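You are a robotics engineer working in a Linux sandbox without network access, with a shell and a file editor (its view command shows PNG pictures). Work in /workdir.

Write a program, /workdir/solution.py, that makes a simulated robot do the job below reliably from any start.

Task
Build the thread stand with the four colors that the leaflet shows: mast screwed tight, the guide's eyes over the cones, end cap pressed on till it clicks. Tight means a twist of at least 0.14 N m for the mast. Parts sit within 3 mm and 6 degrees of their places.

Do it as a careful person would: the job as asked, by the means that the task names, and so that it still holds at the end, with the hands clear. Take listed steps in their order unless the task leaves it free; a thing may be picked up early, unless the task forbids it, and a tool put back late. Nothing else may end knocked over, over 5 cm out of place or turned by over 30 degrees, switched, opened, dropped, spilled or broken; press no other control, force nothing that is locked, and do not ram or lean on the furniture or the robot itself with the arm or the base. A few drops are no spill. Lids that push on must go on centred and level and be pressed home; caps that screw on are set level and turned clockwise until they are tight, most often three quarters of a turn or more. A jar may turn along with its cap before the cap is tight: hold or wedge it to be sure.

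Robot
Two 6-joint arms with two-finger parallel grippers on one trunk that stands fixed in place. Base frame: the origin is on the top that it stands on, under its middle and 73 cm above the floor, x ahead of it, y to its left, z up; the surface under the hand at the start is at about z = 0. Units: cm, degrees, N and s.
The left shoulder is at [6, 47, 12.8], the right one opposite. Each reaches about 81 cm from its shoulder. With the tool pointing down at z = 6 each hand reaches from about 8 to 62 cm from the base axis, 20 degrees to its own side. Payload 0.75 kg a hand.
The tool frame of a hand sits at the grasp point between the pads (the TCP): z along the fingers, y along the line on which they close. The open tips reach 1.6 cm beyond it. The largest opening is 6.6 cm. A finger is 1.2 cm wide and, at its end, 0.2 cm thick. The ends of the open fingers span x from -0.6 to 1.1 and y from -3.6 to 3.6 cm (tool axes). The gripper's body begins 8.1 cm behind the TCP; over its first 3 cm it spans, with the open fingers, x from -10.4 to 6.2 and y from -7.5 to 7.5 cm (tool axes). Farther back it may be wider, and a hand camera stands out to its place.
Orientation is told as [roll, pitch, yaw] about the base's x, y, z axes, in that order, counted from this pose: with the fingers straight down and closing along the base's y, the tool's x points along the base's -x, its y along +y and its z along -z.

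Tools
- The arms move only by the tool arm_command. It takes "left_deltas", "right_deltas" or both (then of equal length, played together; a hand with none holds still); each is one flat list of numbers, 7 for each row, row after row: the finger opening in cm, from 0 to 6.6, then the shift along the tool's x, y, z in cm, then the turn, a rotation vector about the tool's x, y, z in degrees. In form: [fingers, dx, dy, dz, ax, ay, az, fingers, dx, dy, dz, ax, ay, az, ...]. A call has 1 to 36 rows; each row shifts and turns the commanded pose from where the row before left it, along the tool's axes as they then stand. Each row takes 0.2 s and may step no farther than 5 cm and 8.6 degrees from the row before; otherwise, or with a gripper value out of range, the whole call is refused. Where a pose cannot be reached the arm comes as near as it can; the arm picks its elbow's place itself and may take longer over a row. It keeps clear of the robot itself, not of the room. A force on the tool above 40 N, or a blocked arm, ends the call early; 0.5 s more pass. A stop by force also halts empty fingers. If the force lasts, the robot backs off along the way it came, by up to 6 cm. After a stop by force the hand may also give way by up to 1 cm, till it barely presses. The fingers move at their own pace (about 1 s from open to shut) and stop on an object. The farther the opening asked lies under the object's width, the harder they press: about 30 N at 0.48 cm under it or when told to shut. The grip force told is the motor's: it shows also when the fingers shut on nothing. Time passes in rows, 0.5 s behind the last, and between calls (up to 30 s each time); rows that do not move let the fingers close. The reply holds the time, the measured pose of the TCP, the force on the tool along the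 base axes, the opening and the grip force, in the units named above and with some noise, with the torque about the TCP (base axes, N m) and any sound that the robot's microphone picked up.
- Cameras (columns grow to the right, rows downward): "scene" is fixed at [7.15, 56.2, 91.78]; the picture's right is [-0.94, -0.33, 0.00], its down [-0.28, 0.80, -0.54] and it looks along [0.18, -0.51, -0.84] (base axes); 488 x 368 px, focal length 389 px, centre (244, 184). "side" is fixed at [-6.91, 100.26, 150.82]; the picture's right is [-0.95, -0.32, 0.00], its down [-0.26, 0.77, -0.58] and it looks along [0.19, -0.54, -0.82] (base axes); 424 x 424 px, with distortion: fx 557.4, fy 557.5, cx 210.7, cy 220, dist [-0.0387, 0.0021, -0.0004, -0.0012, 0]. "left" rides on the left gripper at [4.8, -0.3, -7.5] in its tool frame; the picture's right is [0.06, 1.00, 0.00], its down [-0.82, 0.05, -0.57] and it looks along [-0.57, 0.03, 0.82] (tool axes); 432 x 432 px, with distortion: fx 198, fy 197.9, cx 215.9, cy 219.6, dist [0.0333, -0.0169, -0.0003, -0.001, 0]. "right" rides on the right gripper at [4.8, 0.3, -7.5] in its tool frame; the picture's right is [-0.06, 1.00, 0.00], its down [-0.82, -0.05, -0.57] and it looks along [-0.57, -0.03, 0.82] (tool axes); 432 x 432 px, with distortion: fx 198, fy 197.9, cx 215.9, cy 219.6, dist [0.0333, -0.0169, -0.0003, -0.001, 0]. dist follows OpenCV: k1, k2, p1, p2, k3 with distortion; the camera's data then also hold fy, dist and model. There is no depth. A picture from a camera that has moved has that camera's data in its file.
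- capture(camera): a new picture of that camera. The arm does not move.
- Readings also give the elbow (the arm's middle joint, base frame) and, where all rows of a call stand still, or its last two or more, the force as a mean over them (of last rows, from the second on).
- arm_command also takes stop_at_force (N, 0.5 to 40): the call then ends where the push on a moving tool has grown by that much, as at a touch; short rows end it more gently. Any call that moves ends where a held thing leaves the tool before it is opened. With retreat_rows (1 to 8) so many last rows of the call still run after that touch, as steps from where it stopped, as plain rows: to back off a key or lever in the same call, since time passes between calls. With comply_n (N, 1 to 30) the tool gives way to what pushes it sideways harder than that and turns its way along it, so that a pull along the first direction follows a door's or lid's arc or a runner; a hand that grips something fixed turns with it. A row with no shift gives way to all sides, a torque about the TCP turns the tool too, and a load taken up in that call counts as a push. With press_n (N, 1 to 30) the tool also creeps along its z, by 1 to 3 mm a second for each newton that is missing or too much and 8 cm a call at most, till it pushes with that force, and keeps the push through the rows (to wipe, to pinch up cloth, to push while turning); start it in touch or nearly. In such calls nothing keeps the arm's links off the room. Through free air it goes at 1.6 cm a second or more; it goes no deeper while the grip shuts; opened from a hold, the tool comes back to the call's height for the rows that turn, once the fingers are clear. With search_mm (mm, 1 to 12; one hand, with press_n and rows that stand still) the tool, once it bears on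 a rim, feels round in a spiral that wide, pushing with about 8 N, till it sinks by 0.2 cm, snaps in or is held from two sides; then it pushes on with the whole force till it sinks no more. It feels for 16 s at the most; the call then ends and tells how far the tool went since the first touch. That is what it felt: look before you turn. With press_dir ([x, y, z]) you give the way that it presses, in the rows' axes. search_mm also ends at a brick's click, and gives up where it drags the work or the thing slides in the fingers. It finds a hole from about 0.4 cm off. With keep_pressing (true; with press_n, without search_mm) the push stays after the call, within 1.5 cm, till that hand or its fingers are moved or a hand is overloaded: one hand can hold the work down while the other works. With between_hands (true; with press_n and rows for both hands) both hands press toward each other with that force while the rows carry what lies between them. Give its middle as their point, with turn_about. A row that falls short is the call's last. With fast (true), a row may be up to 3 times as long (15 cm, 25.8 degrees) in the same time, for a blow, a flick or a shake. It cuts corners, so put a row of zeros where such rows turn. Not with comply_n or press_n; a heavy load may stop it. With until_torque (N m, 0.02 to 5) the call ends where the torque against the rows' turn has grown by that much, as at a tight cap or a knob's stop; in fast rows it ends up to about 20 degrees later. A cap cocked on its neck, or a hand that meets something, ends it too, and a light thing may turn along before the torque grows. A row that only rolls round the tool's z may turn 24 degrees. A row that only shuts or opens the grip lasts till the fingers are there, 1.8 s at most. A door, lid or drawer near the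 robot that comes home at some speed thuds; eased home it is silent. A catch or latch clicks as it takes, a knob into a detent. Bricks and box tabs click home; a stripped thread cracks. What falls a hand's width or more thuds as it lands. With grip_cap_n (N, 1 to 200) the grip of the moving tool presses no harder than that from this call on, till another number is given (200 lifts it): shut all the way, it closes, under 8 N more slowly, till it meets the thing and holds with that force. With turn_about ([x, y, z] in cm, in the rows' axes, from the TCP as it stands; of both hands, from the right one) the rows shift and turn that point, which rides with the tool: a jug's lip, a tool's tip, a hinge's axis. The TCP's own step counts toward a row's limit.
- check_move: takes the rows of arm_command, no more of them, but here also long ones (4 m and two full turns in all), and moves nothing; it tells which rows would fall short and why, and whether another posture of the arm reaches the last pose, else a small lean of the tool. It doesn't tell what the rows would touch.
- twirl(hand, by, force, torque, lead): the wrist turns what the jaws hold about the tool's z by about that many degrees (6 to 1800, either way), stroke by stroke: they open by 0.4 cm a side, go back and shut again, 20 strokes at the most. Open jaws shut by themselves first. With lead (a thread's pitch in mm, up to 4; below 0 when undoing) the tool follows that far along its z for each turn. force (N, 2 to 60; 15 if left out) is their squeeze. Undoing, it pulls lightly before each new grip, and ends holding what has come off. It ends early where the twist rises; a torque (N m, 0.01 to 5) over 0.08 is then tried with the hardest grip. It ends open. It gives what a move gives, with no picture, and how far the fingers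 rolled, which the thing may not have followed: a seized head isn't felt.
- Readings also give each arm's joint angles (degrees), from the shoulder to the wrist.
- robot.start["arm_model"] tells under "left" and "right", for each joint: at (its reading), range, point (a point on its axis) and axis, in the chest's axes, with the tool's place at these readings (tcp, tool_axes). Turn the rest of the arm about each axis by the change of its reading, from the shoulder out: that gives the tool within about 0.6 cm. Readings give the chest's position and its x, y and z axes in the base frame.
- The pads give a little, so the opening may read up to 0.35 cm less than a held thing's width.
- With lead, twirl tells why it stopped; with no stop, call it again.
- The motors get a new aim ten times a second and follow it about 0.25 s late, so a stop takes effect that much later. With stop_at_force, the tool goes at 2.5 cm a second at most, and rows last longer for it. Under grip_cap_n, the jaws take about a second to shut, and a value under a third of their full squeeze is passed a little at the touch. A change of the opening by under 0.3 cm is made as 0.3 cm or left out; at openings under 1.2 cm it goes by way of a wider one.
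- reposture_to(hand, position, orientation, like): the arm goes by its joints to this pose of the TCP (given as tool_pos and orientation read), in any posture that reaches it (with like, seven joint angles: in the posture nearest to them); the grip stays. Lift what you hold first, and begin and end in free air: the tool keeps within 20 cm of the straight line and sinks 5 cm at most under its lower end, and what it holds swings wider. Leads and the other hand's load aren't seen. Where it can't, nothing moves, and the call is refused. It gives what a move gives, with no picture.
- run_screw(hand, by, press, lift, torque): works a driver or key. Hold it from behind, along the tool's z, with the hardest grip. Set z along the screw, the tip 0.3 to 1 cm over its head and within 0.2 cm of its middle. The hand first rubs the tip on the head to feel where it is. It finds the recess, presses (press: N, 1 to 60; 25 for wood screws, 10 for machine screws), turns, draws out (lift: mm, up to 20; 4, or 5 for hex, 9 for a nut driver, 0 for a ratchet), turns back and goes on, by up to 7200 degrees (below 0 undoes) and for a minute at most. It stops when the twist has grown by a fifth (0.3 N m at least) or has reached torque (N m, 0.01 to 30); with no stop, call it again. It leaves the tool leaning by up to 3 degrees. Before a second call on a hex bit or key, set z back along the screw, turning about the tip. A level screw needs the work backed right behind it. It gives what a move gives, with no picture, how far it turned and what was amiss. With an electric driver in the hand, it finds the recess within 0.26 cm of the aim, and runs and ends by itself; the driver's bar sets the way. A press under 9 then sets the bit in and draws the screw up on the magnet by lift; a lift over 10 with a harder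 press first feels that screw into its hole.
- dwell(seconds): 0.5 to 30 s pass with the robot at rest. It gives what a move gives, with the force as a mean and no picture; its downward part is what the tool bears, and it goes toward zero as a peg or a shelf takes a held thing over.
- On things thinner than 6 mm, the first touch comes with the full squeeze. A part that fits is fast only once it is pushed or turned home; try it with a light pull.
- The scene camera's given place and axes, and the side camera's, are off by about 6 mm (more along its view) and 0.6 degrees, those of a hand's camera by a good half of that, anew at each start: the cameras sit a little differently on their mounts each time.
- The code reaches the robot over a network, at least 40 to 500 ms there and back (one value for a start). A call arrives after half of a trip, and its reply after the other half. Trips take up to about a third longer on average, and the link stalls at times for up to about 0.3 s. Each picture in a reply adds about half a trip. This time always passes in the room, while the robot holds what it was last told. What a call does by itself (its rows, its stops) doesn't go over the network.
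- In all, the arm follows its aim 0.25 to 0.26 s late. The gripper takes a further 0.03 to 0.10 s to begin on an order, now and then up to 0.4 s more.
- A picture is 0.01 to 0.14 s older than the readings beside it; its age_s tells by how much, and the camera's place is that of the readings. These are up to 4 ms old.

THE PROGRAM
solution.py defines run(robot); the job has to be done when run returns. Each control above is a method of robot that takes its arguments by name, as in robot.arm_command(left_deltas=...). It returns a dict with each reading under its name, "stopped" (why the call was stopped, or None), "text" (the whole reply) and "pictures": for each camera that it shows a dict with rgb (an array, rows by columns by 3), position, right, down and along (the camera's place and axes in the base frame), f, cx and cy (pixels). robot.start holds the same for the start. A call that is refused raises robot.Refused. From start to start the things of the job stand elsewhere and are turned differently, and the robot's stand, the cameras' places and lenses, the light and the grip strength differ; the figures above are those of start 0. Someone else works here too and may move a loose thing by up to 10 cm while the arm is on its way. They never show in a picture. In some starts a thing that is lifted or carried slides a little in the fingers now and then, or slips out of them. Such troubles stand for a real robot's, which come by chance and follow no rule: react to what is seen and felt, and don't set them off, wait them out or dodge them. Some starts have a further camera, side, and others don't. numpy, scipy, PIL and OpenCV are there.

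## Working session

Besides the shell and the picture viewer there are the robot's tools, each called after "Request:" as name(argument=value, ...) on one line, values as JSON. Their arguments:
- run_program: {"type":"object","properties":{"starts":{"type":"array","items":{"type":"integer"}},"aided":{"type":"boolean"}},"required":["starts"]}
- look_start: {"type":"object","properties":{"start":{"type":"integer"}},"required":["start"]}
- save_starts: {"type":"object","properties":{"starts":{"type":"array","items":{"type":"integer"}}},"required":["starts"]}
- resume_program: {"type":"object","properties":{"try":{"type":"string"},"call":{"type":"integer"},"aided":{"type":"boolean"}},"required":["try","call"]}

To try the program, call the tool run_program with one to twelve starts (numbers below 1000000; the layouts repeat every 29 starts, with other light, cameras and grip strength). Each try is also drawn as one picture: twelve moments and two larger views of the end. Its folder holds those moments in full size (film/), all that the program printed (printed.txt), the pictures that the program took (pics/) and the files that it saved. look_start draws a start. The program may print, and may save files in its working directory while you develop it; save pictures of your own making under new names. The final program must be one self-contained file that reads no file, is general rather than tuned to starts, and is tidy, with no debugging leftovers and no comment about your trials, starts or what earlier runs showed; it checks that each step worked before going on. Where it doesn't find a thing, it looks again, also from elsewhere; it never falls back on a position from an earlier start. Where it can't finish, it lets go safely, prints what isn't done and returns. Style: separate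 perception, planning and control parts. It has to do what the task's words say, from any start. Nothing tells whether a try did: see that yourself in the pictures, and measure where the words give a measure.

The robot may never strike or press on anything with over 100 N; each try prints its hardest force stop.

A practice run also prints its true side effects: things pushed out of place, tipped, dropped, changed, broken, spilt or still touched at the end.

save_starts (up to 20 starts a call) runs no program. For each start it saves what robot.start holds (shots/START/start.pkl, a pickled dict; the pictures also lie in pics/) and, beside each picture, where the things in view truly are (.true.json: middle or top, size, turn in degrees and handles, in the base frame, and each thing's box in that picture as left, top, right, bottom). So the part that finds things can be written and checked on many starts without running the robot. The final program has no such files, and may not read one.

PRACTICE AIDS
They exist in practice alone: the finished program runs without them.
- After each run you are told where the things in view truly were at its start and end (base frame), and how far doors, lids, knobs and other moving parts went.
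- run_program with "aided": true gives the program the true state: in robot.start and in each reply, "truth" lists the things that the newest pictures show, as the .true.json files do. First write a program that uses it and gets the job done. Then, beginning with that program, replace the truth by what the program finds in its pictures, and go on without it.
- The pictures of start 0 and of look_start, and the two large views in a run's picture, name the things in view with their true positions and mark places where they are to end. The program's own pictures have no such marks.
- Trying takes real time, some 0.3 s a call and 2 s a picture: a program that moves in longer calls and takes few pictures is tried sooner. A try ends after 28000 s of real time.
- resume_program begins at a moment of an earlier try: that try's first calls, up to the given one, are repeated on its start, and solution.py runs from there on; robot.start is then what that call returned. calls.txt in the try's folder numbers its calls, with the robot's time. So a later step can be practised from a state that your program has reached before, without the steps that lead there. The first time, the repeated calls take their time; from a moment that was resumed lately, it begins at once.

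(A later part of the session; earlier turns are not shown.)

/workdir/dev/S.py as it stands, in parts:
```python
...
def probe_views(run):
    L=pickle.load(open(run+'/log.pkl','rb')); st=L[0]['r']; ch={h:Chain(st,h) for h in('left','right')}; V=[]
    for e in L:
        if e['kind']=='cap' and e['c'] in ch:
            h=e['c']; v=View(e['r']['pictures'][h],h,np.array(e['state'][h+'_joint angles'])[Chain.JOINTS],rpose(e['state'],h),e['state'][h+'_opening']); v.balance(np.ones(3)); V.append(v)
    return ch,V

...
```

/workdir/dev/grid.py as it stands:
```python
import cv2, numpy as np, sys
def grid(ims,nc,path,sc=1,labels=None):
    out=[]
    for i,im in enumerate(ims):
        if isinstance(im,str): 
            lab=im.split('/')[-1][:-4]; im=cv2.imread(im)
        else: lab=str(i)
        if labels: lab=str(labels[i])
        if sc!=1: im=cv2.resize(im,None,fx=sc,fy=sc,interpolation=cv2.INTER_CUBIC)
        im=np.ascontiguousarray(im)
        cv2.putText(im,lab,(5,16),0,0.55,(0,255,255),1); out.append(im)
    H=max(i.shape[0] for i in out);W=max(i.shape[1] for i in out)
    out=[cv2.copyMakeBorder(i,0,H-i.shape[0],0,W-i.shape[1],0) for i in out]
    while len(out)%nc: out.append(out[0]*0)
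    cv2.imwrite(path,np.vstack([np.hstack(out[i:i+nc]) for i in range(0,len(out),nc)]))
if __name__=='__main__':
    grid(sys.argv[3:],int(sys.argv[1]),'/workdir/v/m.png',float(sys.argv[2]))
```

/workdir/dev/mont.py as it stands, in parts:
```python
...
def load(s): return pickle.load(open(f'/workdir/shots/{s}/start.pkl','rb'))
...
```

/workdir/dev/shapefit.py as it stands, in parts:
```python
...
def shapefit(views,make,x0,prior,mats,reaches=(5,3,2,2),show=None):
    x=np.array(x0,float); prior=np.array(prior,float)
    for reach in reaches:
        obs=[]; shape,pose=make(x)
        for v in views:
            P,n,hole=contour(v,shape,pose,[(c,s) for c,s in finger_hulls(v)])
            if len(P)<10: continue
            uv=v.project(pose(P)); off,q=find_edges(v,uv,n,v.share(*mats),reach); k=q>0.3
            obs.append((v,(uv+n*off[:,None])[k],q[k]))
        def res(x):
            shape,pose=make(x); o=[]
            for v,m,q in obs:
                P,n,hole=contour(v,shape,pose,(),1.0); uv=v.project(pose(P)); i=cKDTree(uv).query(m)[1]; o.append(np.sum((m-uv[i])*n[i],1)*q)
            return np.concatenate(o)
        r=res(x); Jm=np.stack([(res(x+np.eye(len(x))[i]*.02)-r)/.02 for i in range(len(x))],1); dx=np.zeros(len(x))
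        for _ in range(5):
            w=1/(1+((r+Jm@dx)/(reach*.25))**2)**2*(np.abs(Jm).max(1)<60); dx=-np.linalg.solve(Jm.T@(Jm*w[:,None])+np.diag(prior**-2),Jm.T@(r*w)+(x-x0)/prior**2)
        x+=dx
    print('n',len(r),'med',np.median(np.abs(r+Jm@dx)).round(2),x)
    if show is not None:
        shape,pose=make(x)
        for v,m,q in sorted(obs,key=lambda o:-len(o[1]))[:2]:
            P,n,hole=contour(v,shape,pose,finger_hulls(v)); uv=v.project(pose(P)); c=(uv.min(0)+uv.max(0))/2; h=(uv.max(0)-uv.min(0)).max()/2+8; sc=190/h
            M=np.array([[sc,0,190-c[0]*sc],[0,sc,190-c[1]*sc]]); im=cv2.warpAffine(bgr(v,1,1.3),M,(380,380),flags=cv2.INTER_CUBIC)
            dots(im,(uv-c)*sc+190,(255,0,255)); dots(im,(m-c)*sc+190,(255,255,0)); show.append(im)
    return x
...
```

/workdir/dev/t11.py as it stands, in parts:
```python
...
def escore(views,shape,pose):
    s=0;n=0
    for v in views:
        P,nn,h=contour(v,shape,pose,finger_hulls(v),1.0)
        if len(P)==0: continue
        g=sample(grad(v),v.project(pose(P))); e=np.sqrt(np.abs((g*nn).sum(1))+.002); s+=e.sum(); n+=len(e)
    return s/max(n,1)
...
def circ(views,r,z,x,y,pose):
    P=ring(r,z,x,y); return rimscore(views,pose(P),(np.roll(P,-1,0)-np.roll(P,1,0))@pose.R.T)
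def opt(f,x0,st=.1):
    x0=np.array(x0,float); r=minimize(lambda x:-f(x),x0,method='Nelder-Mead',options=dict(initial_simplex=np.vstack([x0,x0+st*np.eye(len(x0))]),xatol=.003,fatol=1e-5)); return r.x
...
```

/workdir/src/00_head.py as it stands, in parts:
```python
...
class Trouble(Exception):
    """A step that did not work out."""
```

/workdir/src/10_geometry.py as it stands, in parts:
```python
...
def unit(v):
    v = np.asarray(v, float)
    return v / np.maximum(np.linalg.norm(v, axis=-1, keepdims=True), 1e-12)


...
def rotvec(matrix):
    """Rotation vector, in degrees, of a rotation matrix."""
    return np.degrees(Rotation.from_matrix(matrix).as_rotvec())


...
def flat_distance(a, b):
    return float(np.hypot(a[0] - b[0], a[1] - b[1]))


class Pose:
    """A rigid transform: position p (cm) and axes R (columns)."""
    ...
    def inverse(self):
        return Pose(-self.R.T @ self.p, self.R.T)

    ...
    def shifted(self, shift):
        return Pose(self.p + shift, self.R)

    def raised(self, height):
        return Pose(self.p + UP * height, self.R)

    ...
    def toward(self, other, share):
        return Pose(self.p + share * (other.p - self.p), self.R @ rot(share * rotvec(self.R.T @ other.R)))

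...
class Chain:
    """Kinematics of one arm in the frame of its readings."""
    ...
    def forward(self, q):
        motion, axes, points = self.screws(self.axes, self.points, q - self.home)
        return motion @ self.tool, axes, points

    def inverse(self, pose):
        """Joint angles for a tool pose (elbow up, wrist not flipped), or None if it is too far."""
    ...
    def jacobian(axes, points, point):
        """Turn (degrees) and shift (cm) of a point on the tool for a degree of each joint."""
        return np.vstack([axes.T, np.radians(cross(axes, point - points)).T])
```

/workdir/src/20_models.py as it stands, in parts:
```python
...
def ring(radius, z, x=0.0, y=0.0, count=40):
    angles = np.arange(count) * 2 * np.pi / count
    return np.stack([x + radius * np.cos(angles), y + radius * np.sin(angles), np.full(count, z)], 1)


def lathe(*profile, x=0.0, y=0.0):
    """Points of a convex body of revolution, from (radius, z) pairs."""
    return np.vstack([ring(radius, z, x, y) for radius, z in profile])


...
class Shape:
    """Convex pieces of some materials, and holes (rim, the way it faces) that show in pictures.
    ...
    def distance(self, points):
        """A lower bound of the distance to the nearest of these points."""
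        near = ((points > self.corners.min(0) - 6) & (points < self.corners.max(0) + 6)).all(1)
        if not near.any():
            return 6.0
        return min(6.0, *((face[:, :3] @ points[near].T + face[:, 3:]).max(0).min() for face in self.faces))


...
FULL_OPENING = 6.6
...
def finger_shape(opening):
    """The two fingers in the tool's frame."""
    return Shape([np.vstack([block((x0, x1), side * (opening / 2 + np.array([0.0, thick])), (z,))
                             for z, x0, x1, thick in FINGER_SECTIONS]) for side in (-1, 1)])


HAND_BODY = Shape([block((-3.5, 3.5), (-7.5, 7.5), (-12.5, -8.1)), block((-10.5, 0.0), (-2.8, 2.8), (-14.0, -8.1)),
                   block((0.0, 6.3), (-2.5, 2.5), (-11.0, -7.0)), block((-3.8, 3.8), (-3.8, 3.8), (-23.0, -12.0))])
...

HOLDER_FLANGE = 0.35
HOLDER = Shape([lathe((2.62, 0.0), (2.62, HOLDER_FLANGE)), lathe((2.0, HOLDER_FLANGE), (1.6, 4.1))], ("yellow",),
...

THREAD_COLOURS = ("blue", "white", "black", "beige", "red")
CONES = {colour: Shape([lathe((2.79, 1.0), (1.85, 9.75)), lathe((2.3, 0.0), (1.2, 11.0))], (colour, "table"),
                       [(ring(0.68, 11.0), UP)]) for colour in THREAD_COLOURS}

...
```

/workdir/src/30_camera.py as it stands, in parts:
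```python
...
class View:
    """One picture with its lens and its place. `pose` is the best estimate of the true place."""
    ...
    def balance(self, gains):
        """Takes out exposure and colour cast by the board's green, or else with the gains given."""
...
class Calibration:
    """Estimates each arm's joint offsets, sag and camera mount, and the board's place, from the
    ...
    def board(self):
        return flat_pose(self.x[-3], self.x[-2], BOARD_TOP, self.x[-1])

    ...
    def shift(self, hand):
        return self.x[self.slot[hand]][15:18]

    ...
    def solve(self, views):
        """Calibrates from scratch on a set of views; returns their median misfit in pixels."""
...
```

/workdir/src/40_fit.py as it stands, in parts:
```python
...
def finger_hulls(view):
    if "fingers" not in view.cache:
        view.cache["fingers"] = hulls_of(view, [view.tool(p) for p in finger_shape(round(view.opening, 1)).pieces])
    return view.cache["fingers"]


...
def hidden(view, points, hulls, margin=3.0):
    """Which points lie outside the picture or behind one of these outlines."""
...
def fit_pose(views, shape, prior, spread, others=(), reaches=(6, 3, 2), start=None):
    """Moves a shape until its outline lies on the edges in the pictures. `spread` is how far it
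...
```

View /workdir/v/m.png

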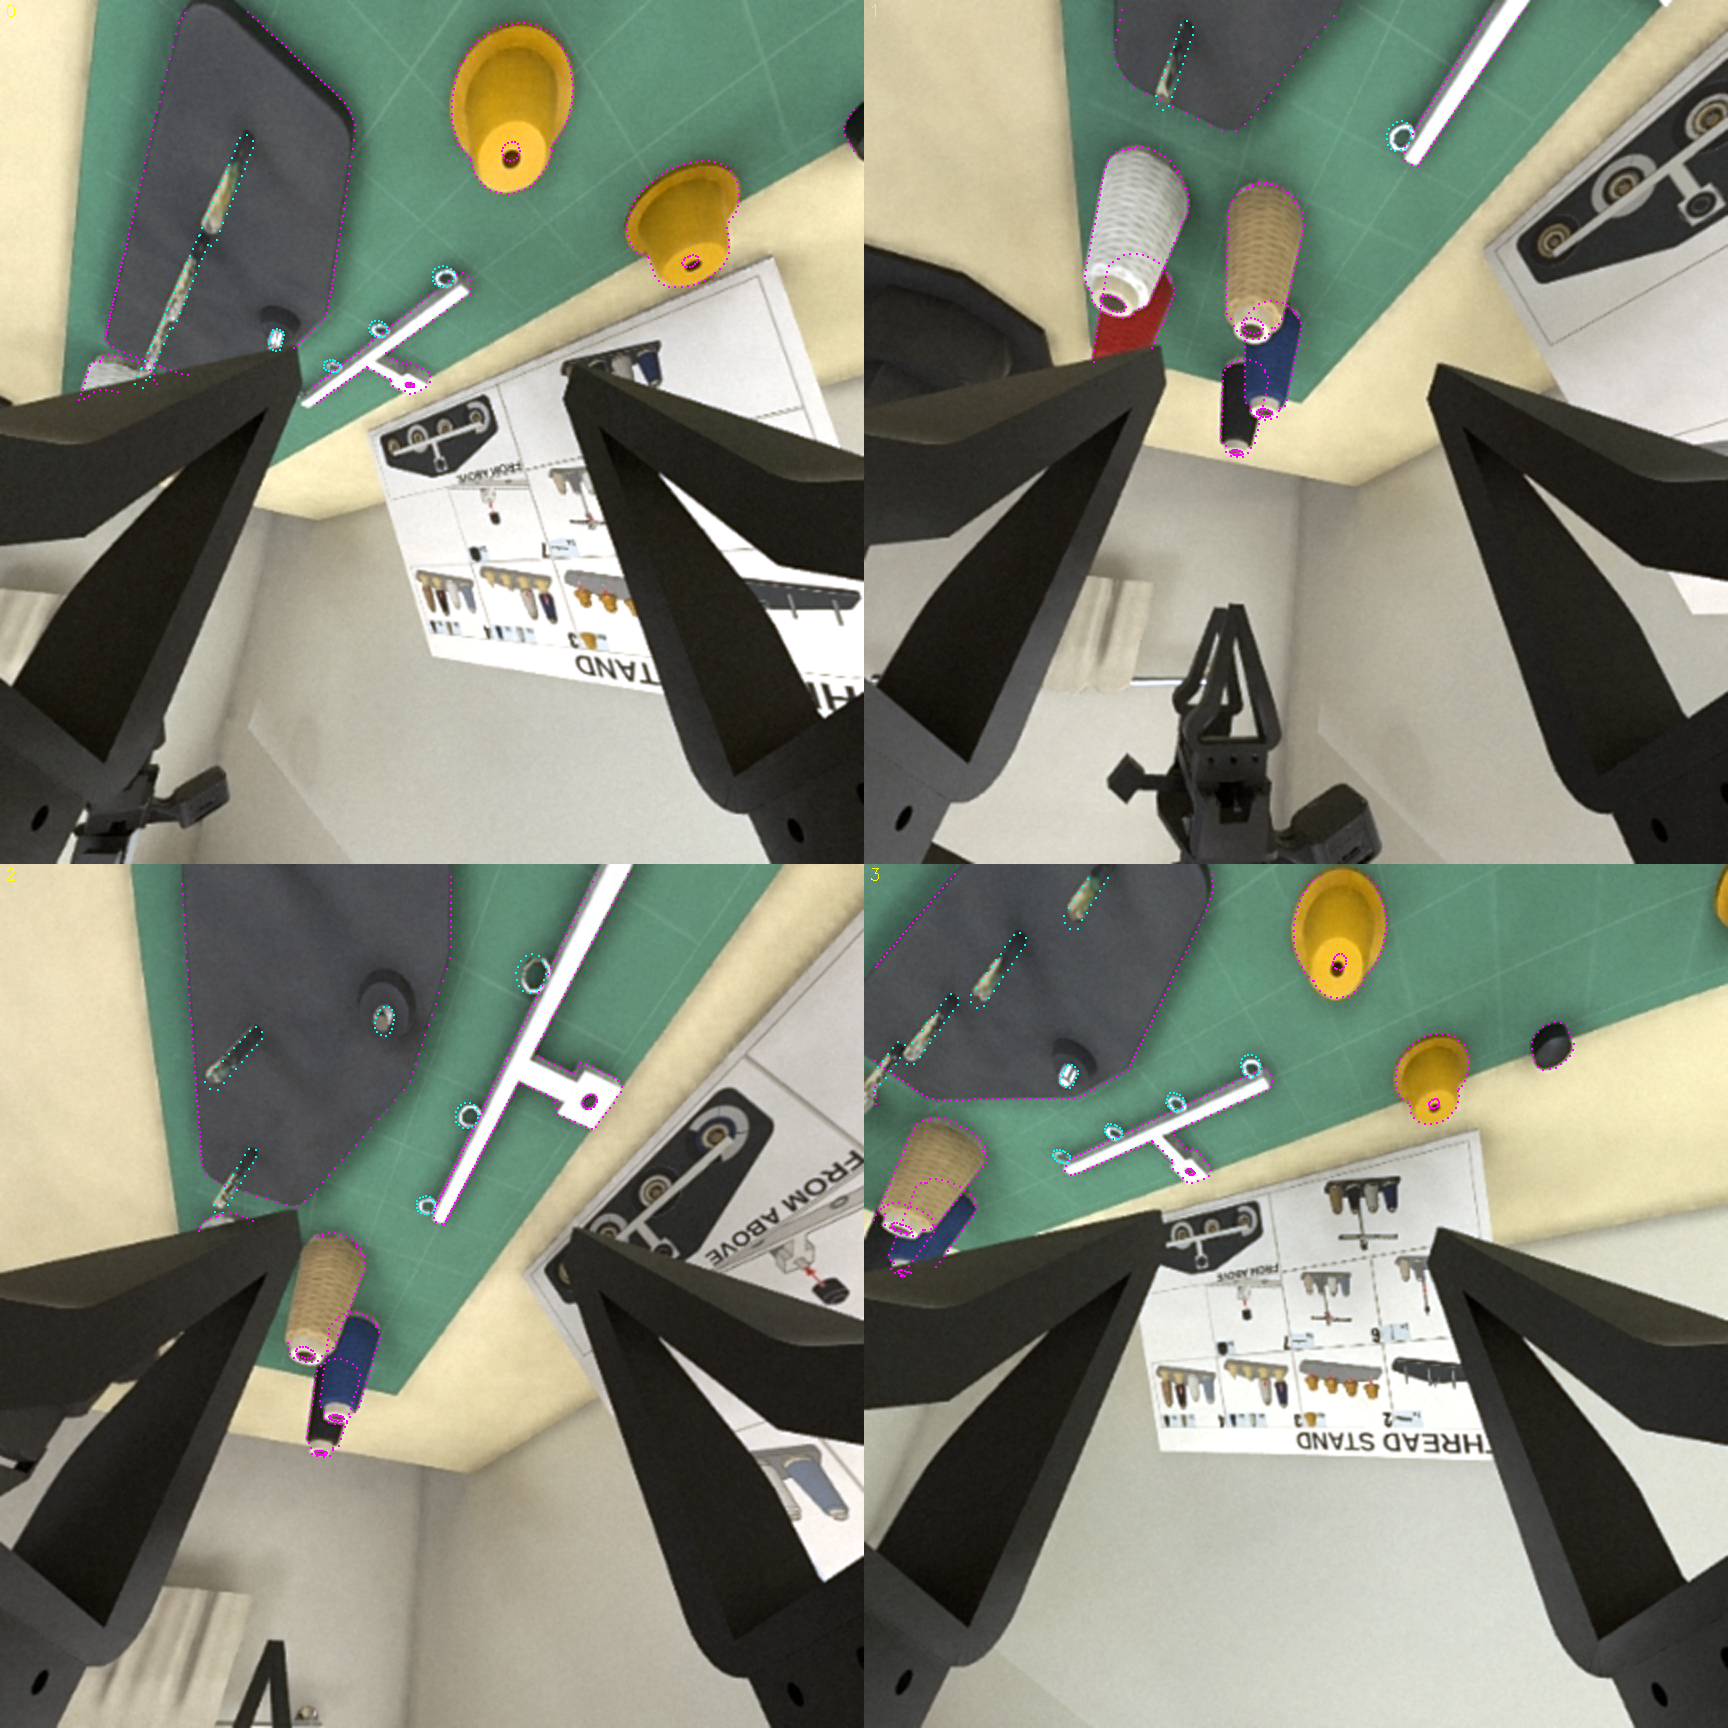

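```bash
cd /workdir && cat > dev/t13.py <<'E'
from t11 import *
show=[]
for run,ps in (('runs/005_start18',([34.8,24],[26,24],[34.8,32.8])),('runs/004_start12',([26,24],[35.9,22]))):
  ch,V=probe_views(run); C=Calibration(ch); C.solve(V); ox,oy=C.x[-3]-34.5,C.x[-2]-2
  near=lambda p,d,VV=V:[v for v in VV if np.linalg.norm(v.pose.p-p)<d and not hidden(v,np.array([p],float),finger_hulls(v),20)[0]]
  for p in ps:
    W=near(p+[3],25); B=Pose((p[0]+ox,p[1]+oy,.9))
    f=fit_pose(W,HOLDER,B,[.01,.01,.01,1,1,.001]); B=f.pose
    h=opt(lambda x:circ(W,*x,B),[.33,4.5,0,0]); print('hole',len(W),h,'rim',opt(lambda x:circ(W,*x,B),[1.5,h[1],h[2],h[3]]))
    shapefit(W,lambda x:(Shape([lathe((x[2],0),(x[2],x[3])),lathe((x[4],x[3]),(x[5],x[6]))],(),[(ring(x[7],x[6]),UP)]),Pose((x[0],x[1],.9))),[B.p[0],B.p[1],2.6,.3,2.0,1.5,4.5,.33],[1]*8,['yellow'],show=show)
  if '005' in run:
    for p,c in (([26,-28.5],'red'),([35,-19.5],'beige'),([26,-19.5],'white')):
      shapefit(near(p+[6],30),lambda x:(Shape([lathe((x[2],x[3]),(x[4],x[5])),lathe((2.3,0),(x[6],x[7]))],(),[(ring(x[8],x[7]),UP)]),Pose((x[0],x[1],.9))),[p[0]+ox,p[1]+oy,2.79,1,1.85,9.75,1.2,11,.68],[1]*9,[c,'table'],show=show)
grid(show[:15],5,'v/m.png')
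E
sed -i 's/P,n,hole=contour(v,shape,pose,\[(c,s) for c,s in finger_hulls(v)\])/P,n=contour(v,shape.pieces,shape.holes,pose,finger_hulls(v)); P=pose.local(P)/; s/P,n,hole=contour(v,shape,pose,(),1.0); uv=v.project(pose(P))/P,n=contour(v,shape.pieces,shape.holes,pose,(),1.0); uv=v.project(P)/; s/P,n,hole=contour(v,shape,pose,finger_hulls(v)); uv=v.project(pose(P))/P,n=contour(v,shape.pieces,shape.holes,pose,finger_hulls(v)); uv=v.project(P)/' dev/shapefit.py
sed -i 's/P,nn,h=contour(v,shape,pose,finger_hulls(v),1.0)/P,nn=contour(v,shape.pieces,shape.holes,pose,finger_hulls(v),1.0); P=pose.local(P)/' dev/t11.py
python3 dev/t13.py
```

```text
hole 7 [ 0.32  4.12 -0.06 -0.01] rim [ 1.38  4.15 -0.05 -0.02]
n 618 med 0.25 [34.46 23.92  2.62  0.49  2.21  1.51  3.88  0.24]
hole 5 [ 0.31  4.62 -0.02  0.02] rim [ 1.41  4.25  0.07 -0.07]
n 519 med 0.13 [25.65 23.88  2.65  0.43  2.06  1.51  4.52  0.32]
hole 5 [-0.    4.59 -0.18 -0.06] rim [ 1.39  4.11 -0.02 -0.06]
n 516 med 0.32 [34.42 32.71  2.6   0.57  2.12  1.56  3.87  0.18]
n 374 med 0.13 [ 25.88 -28.63   2.78   1.03   1.83   9.85   1.19  10.98   0.7 ]
n 254 med 0.11 [ 34.84 -19.6    2.81   0.99   1.87   9.79   1.19  10.97   0.68]
n 505 med 0.12 [ 25.83 -19.64   2.81   1.09   1.87   9.83   1.17  11.02   0.71]
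hole 2 [ 0.31  4.14  0.01 -0.03] rim [ 1.36  4.16 -0.   -0.01]
n 175 med 0.07 [25.99 23.99  2.64  0.46  2.56  1.52  3.86  0.33]
hole 4 [ 0.33  4.11 -0.02  0.02] rim [ 1.38  4.15 -0.03  0.02]
n 353 med 0.12 [35.54 22.    2.65  0.39  2.26  1.54  3.79  0.33]
```

View /workdir/v/m.png

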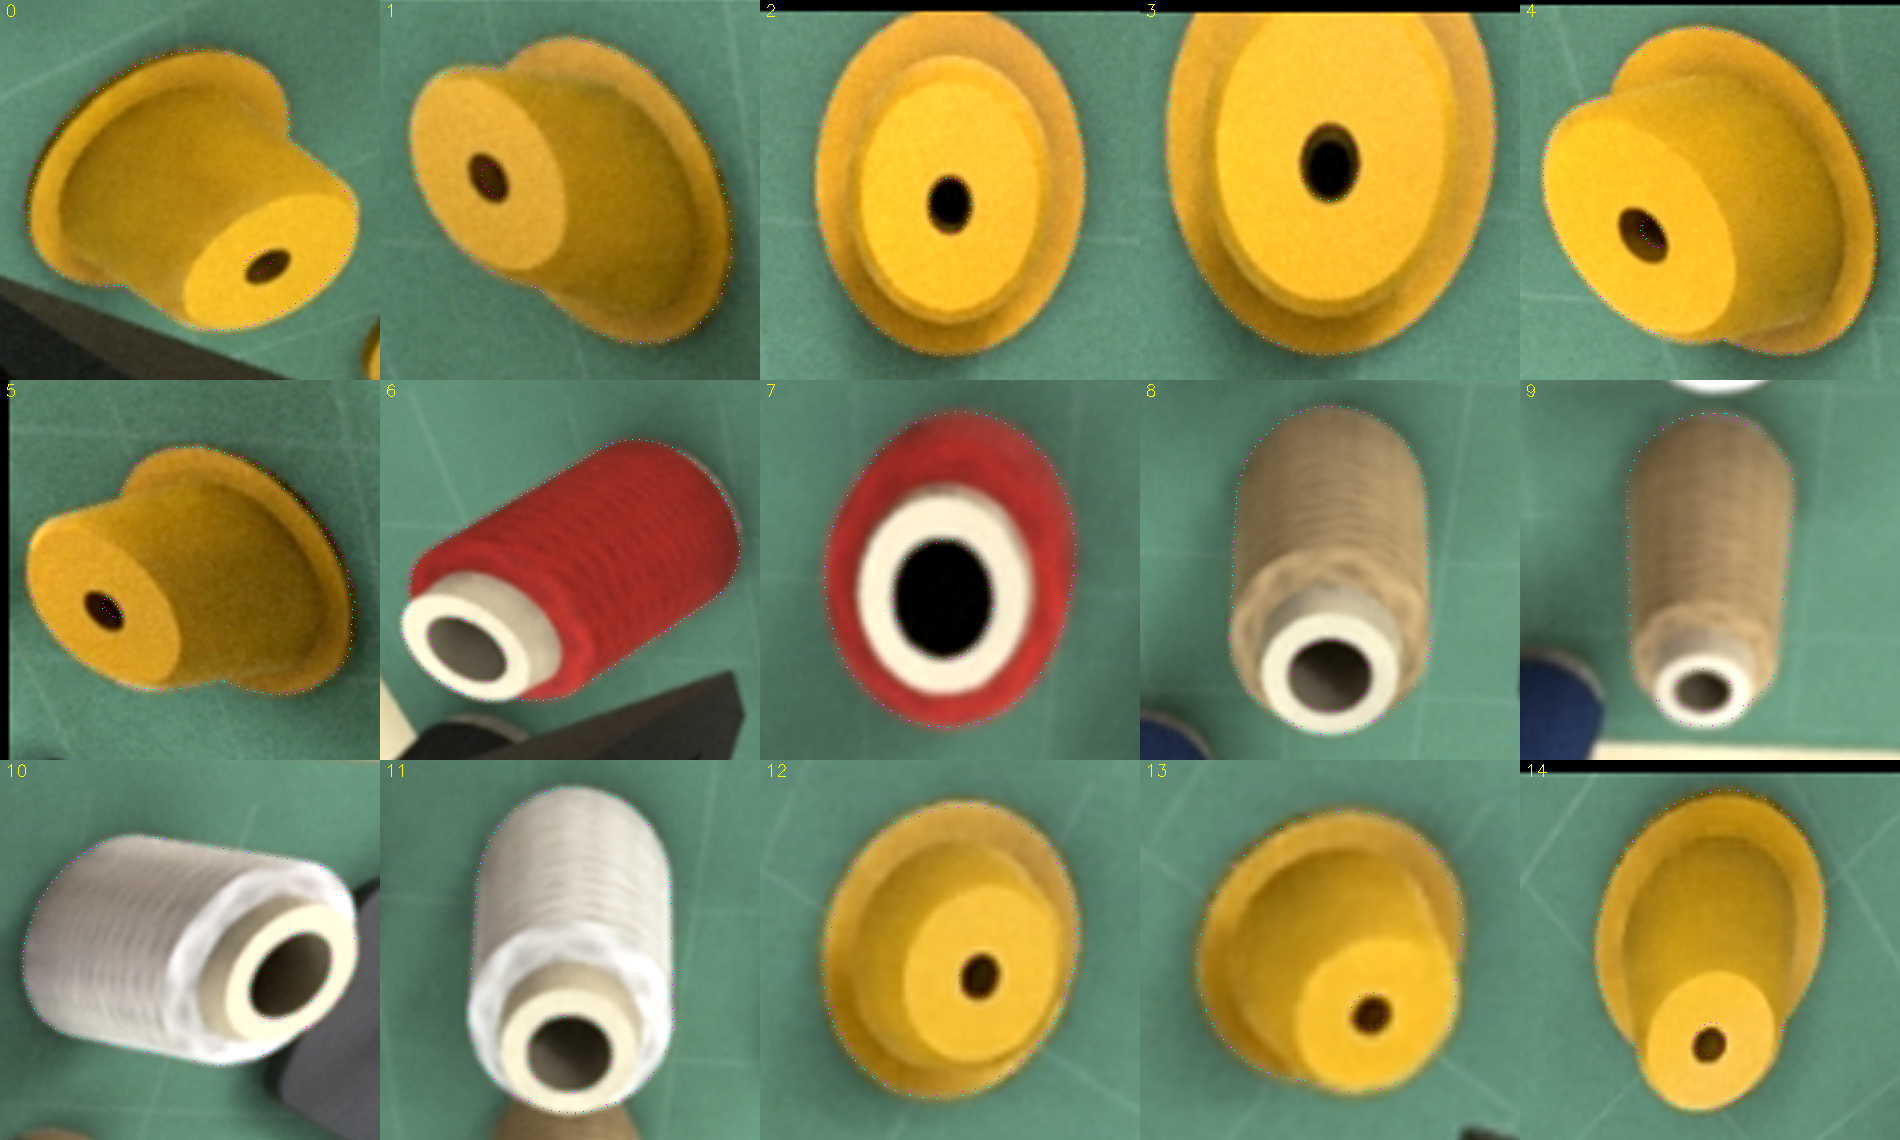

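```bash
cd /workdir && cat > dev/t13.py <<'E'
from t11 import *
show=[]
for run,ps in (('runs/005_start18',([34.8,24],[26,24],[34.8,32.8])),('runs/004_start12',([26,24],[35.9,22]))):
  ch,V=probe_views(run); C=Calibration(ch); C.solve(V); ox,oy=C.x[-3]-34.5,C.x[-2]-2
  near=lambda p,d,VV=V:[v for v in VV if np.linalg.norm(v.pose.p-p)<d and not hidden(v,np.array([p],float),finger_hulls(v),20)[0]]
  for p in ps:
    W=near(p+[3],34)[:25]; B=Pose((p[0]+ox,p[1]+oy,.9))
    f=fit_pose(W,HOLDER,B,[.01,.01,.01,1,1,.001]); B=f.pose
    shapefit(W,lambda x:(Shape([lathe((x[2],0),(x[2],x[3])),lathe((x[4],.35),(x[5],x[6]),(1.37,4.12))],(),[(ring(.32,4.12),UP)]),Pose((x[0],x[1],.9))),[B.p[0],B.p[1],2.6,.3,2.0,1.6,3.5],[1]*7,['yellow'],show=show)
    print('body foot',opt(lambda x:circ(W,*x,B),[2.0,.35,0,0]),'flange top',opt(lambda x:circ(W,*x,B),[2.6,.35,0,0]))
E
python3 dev/t13.py
```

```text
n 798 med 0.24 [34.44 23.92  2.61  0.53  2.08  1.6   3.68]
body foot [ 2.05  0.44 -0.04 -0.  ] flange top [ 2.66  0.47 -0.02 -0.01]
n 776 med 0.18 [25.65 23.88  2.65  0.4   2.15  1.66  3.4 ]
body foot [ 2.04  0.37  0.02 -0.01] flange top [2.67 0.38 0.01 0.02]
n 742 med 0.29 [34.41 32.7   2.6   0.54  2.05  1.56  3.83]
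body foot [ 2.05  0.37 -0.04  0.04] flange top [ 2.66  0.44 -0.02  0.  ]
n 1117 med 0.15 [26.   23.99  2.64  0.43  1.99  1.62  3.58]
body foot [ 2.05  0.44 -0.02 -0.01] flange top [ 2.66  0.46  0.   -0.02]
n 1497 med 0.17 [35.52 22.02  2.63  0.44  2.    1.65  3.48]
body foot [ 2.02  0.33 -0.03  0.  ] flange top [ 2.66  0.49 -0.03  0.01]
```

```bash
cd /workdir && python3 - <<'E'
s=open('src/20_models.py').read()
a=s.index('HOLDER_FLANGE = '); b=s.index('THREAD_COLOURS')
s=s[:a]+'''HOLDER_FLANGE = 0.4
HOLDER = Shape([lathe((2.64, 0.0), (2.64, HOLDER_FLANGE)), lathe((2.05, HOLDER_FLANGE), (1.63, 3.55), (1.37, 4.1))],
               ("yellow",), [(ring(0.32, 4.1), UP), (ring(0.32, 0.0), -UP)])

'''+s[b:]
s=s.replace("lathe((2.79, 1.0), (1.85, 9.75)), lathe((2.3, 0.0), (1.2, 11.0))","lathe((2.8, 1.03), (1.86, 9.8)), lathe((2.3, 0.0), (1.19, 11.0))").replace("ring(0.68, 11.0)","ring(0.69, 11.0)")
open('src/20_models.py','w').write(s)
E
cat > src/60_plan.py <<'E'
# ======================================================================================
# Planning: free paths and grasps
# ======================================================================================
SAFE_GAP = 1.5
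EASY_POSTURE = np.array([[-150, 150], [-95, 64], [26, 170], [-130, 130], [14, 118], [-165, 165]])


def ground_height(board, points):
    """Height of the board or the table under each point."""
    return BOARD_TOP * (np.abs(board.local(points)[..., :2]) < BOARD_HALF + 0.3).all(-1)


def segment_distance(points, a, b):
    along = np.clip((points - a) @ (b - a) / ((b - a) @ (b - a)), 0, 1)
    return np.linalg.norm(points - a - along[:, None] * (b - a), axis=1).min(initial=99.0)


class Space:
    """The room as one arm meets it, with what that arm carries."""

    def __init__(self, arm, board, obstacles, opening, load=None):
        self.arm, self.board, self.obstacles, self.load = arm, board, obstacles, load
        self.tall = obstacles[obstacles[:, 2] > 9]
        self.fingers = finger_shape(round(opening, 1))

    def posture(self, pose):
        """Joint angles for a tool pose, or None where it isn't in easy reach."""
        q = self.arm.solve(pose)
        if q is None or (q < EASY_POSTURE[:, 0]).any() or (q > EASY_POSTURE[:, 1]).any():
            return None
        return q

    def gap(self, q, low=False, loaded=True):
        """The least distance of arm and load from anything. Fingers may skim the ground if `low`."""
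        tool, joints = self.arm.place(q)
        body, fingers = tool(HAND_BODY.corners), tool(self.fingers.corners)
        hand = np.vstack([body, fingers])
        on_board = self.board.local(hand)
        local = tool.local(self.obstacles)
        gaps = [HAND_BODY.distance(local), self.fingers.distance(local) + 0.6 * low,
                (body[:, 2] - ground_height(self.board, body)).min() + 0.7 * low,
                (fingers[:, 2] - ground_height(self.board, fingers)).min() + SAFE_GAP * low,
                (BOARD_HALF[0] + 2.5 + 0.45 * hand[:, 2] - on_board[:, 0]).min(),
                np.maximum(hand[:, 0] - 7, np.minimum(np.abs(hand[:, 1]) - 12, 30 - hand[:, 2])).min(),
                flat_distance(tool.p, joints[1]) - 14, (68 - np.abs(hand[:, 1])).min(),
                segment_distance(self.tall, joints[3], joints[4]) - 4.5,
                segment_distance(self.tall, joints[2], joints[3]) - 3.5,
                segment_distance(self.tall, joints[1], joints[2]) - 3.5]
        if self.load and loaded:
            pose = tool @ self.load.pose
            corners = pose(self.load.shape.corners)
            gaps += [self.load.shape.distance(pose.local(self.obstacles)),
                     (corners[:, 2] - ground_height(self.board, corners)).min()]
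        return min(gaps)

    def line(self, start, goal):
        """Postures along a straight line between two tool poses, or None."""
        count = int(max(np.linalg.norm(goal.p - start.p), np.linalg.norm(rotvec(start.R.T @ goal.R)) / 4) / 1.5) + 2
        path = [self.arm.solve(start.toward(goal, share)) for share in np.linspace(0, 1, count)]
        return None if any(q is None for q in path) else np.array(path)

    def _length(self, a, b):
        return float(np.abs((b - a) * [0.9, 0.9, 0.7, 0.35, 0.4, 0.25]).max())

    def _sweep(self, corners):
        steps = [np.linspace(a, b, int(self._length(a, b) / 1.2) + 2)[1:] for a, b in zip(corners, corners[1:])]
        return np.vstack([corners[0]] + steps)

    def _lifted(self, q, height):
        """This posture with the hand raised, and drawn in toward the shoulder as far as needed."""
        pose = self.arm.place(q)[0]
        inward = unit((self.arm.chain.shoulder - pose.p) * [1, 1, 0])
        options = (self.posture(pose.raised(height).shifted(inward * back)) for back in range(0, 18, 3))
        return next((found for found in options if found is not None), None) if height else q

    def route(self, start, goal):
        """A free path between two postures, by way of raised and side-stepped ones where needed."""
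        ends = [min(SAFE_GAP, self.gap(q)) - 0.15 for q in (start, goal)]
        ups, downs = ([q for q in (self._lifted(end, height) for height in (0, 4, 8, 13, 19, 26)) if q is not None]
                      for end in (start, goal))
        plans = []
        for up, down in itertools.product(ups, downs):
            plans.append([start, up, down, goal])
            for waist, elbow in ((0, 30), (-18, 0), (18, 0), (0, -20), (-18, 30), (18, 30)):
                middle = (up + down) / 2 + [waist, -0.6 * elbow, elbow, 0, -0.4 * elbow, waist]
                if (middle > EASY_POSTURE[:, 0]).all() and (middle < EASY_POSTURE[:, 1]).all():
                    plans.append([start, up, middle, down, goal])
        plans.sort(key=lambda plan: sum(self._length(a, b) for a, b in zip(plan, plan[1:])) + 6 * len(plan))

        @functools.lru_cache(maxsize=None)
        def free(a, b):
            for q in np.random.default_rng(0).permutation(self._sweep([np.array(a), np.array(b)])):
                need = min(SAFE_GAP, ends[0] + 0.15 * self._length(start, q), ends[1] + 0.15 * self._length(q, goal))
                if self.gap(q) < need:
                    return False
            return True

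        for plan in plans:
            if all(free(tuple(a), tuple(b)) for a, b in zip(plan, plan[1:])):
                return self._sweep(plan)
        return None
E
cat > src/70_control.py <<'E'
# ======================================================================================
# Control: moving soft arms accurately
# ======================================================================================
class Arm:
    """One arm. Its joints trail their commands by a sag and by a play that follows the last move."""
    SAG = np.array([0.0, -0.37, 0.0, 0.0, -0.05, 0.0])
    PLAY = np.array([0.18, 0.8, 0.6, 0.15, 0.25, 0.2])

    def __init__(self, hand, calibration):
        self.hand, self.calibration, self.chain = hand, calibration, calibration.chains[hand]
        self.play, self.way = self.PLAY.copy(), np.zeros(6)
        self.grip, self.load, self.aim = FULL_OPENING, None, None

    def note(self, reply):
        turn = Rotation.from_euler("xyz", reply[self.hand + "_orientation"], degrees=True).as_matrix()
        self.read = Pose(reply[self.hand + "_tool_pos"], turn @ TOOL_DOWN)
        self.opening = reply[self.hand + "_opening"]
        self.force = np.array(reply[self.hand + "_contact_force"])
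        self.torque = np.array(reply[self.hand + "_torque"])
        joints, finer = np.array(reply[self.hand + "_joint angles"])[Chain.JOINTS], self.chain.inverse(self.read)
        self.read_q = finer if finer is not None and np.abs(finer - joints).max() < 2 else joints

    def resume(self):
        """Takes the command to be where a free arm's would be."""
        self.aim = self.read_q + self.SAG + self.way * self.play

    @property
    def q(self):
        return self.read_q + self.calibration.offsets(self.hand, self.read_q)

    @property
    def pose(self):
        return self.place(self.q)[0]

    def place(self, q):
        """The true tool pose and a point on each joint's axis, for true joint angles."""
        tool, _, joints = self.chain.forward(q)
        return tool.shifted(self.calibration.shift(self.hand)), joints

    def solve(self, pose):
        return self.chain.inverse(pose.shifted(-self.calibration.shift(self.hand)))

    def cloud(self):
        tool, joints = self.place(self.q)
        links = np.vstack([np.linspace(joints[1], joints[2], 12), np.linspace(joints[2], joints[4], 12)])
        hand = np.vstack([HAND_BODY.cloud[::5], finger_shape(round(self.opening, 1)).cloud[::3]])
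        return np.vstack([tool(hand)] + [links + 4 * side for side in np.vstack([np.eye(3), -np.eye(3)])])

    def paced(self, path, speed):
        """The path cut into rows of at most `speed` cm, with a gentle start and end."""
        poses = [self.chain.forward(q)[0] for q in path]
        length = np.r_[0, np.cumsum([max(np.linalg.norm(b.p - a.p), 0.55 * np.linalg.norm(rotvec(a.R.T @ b.R)), 1e-6)
                                     for a, b in zip(poses, poses[1:])])]
        steps = next(s for s in (np.minimum(np.minimum(np.arange(1, n + 1), np.arange(n, 0, -1) - 0.4) / 2.5, 1)
                                 for n in itertools.count(1)) if speed * s.sum() >= length[-1])
        at = np.cumsum(steps) / steps.sum() * length[-1]
        return np.stack([np.interp(at, length, path[:, j]) for j in range(6)], 1)

    def rows(self, postures):
        """The rows that take the arm through these true postures."""
        rows, last, pose = [], self.q, self.chain.forward(self.aim)[0]
        for q in postures:
            self.way = np.where(np.abs(q - last) > 0.02, np.sign(q - last), self.way)
            last = np.where(np.abs(q - last) > 0.02, q, last)
            offsets = self.calibration.offsets(self.hand, q - self.calibration.offsets(self.hand, q))
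            self.aim = q - offsets + self.SAG + self.way * self.play
            start, goal = pose, self.chain.forward(self.aim)[0]
            count = int(max(np.linalg.norm(goal.p - pose.p) / 4.9, np.linalg.norm(rotvec(pose.R.T @ goal.R)) / 8.5)) + 1
            for k in range(1, count + 1):
                step = pose.inverse() @ start.toward(goal, k / count)
                rows.append([self.grip, *step.p, *rotvec(step.R)])
                pose = pose @ step
        return rows

    def still(self, count=1):
        return [[self.grip, 0, 0, 0, 0, 0, 0]] * count


class Hands:
    """Both arms and their cameras."""

    def __init__(self, robot):
        self.robot = robot
        self.calibration = Calibration({hand: Chain(robot.start, hand) for hand in ("left", "right")})
        self.arms = self.left, self.right = [Arm(hand, self.calibration) for hand in ("left", "right")]
        self.gains = {hand: np.ones(3) for hand in ("left", "right")}
        self.note(robot.start)
        for arm in self.arms:
            arm.resume()

    def other(self, arm):
        return self.right if arm is self.left else self.left

    def note(self, reply):
        self.reply = reply
        for arm in self.arms:
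            arm.note(reply)
        return reply

    def send(self, rows, **options):
        """Plays rows for one or both arms; tells why the robot stopped short, if it did."""
        count = max(len(own) for own in rows.values())
        rows = {arm: own + arm.still(count - len(own)) for arm, own in rows.items()}
        for first in range(0, count, 36):
            deltas = {arm.hand + "_deltas": [float(v) for row in own[first:first + 36] for v in row]
                      for arm, own in rows.items()}
            stopped = self.note(self.robot.arm_command(**deltas, **options))["stopped"]
            if stopped:
                for arm in rows:
                    arm.way = np.zeros(6)
                    arm.resume()
                return stopped
        return None

    def follow(self, paths, speed=3.5, free=True, **options):
        """Moves arms along paths of true postures. `free` tells that nothing is in the way."""
        ways = {arm: arm.way for arm in paths}
        stopped = self.send({arm: arm.rows(arm.paced(path, speed)) for arm, path in paths.items()}, **options)
        if free and not stopped:
            for arm, path in paths.items():
                turned = (ways[arm] * arm.way < 0) & (np.abs(path[-1] - path[0]) > 1.5)
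                lesson = np.clip((path[-1] - arm.q) * arm.way, -0.5, 0.5) * turned
                arm.play = np.clip(arm.play + 0.12 * lesson, 0.4 * arm.PLAY, 2 * arm.PLAY)
                arm.resume()
        return stopped

    def set_grip(self, arm, opening, **options):
        arm.grip = float(np.clip(opening, 0, FULL_OPENING))
        self.send({arm: arm.still(2)}, **options)

    def nudge(self, arm, pose, point, free=True):
        """A small step that brings a point of the tool to where `pose` has it. Big joints that
        would have to turn back a little stay put, and the wrist makes up for them."""
        q, goal = arm.q, arm.solve(pose)
        if goal is None:
            raise Trouble("a place is out of reach")
        step = goal - q
        stuck = (step * arm.way < 0) & (np.abs(step) < [0.08, 0.35, 0.35, 0, 0, 0.5])
        if stuck.any():
            tool, axes, joints = arm.chain.forward(q)
            slope = Chain.jacobian(axes, joints, tool(point)) * np.array([0.02, 0.02, 0.02, 1, 1, 0.15])[:, None]
            rest = slope[:, ~stuck]
            step[~stuck] += np.linalg.solve(rest.T @ rest + 1e-3 * np.eye(rest.shape[1]),
                                            rest.T @ slope[:, stuck] @ step[stuck])
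            step[stuck] = 0
        return self.follow({arm: np.array([q, q + step])}, 2.0, free)

    def picture(self, arm):
        picture = self.robot.capture(camera=arm.hand)["pictures"][arm.hand]
        view = View(picture, arm.hand, arm.read_q, arm.read, arm.opening)
        self.gains[arm.hand] = view.balance(self.gains[arm.hand])
        return view

    def look(self, arm):
        view = self.picture(arm)
        self.calibration.add(view)
        return view
E
```

```text
(no output)
```

```bash
cd /workdir && wc -l src/*.py && python3 -c "
import sys; sys.path.insert(0,'dev')
from S import *
print(HOLDER.corners.max(0), len(HAND_BODY.cloud), Hands, Space)"
```

```text
   14 src/00_head.py
  165 src/10_geometry.py
  110 src/20_models.py
  345 src/30_camera.py
  136 src/40_fit.py
  101 src/60_plan.py
  157 src/70_control.py
 1028 total
[2.64 2.64 4.1 ] 1969 <class 'S.Hands'> <class 'S.Space'>
```

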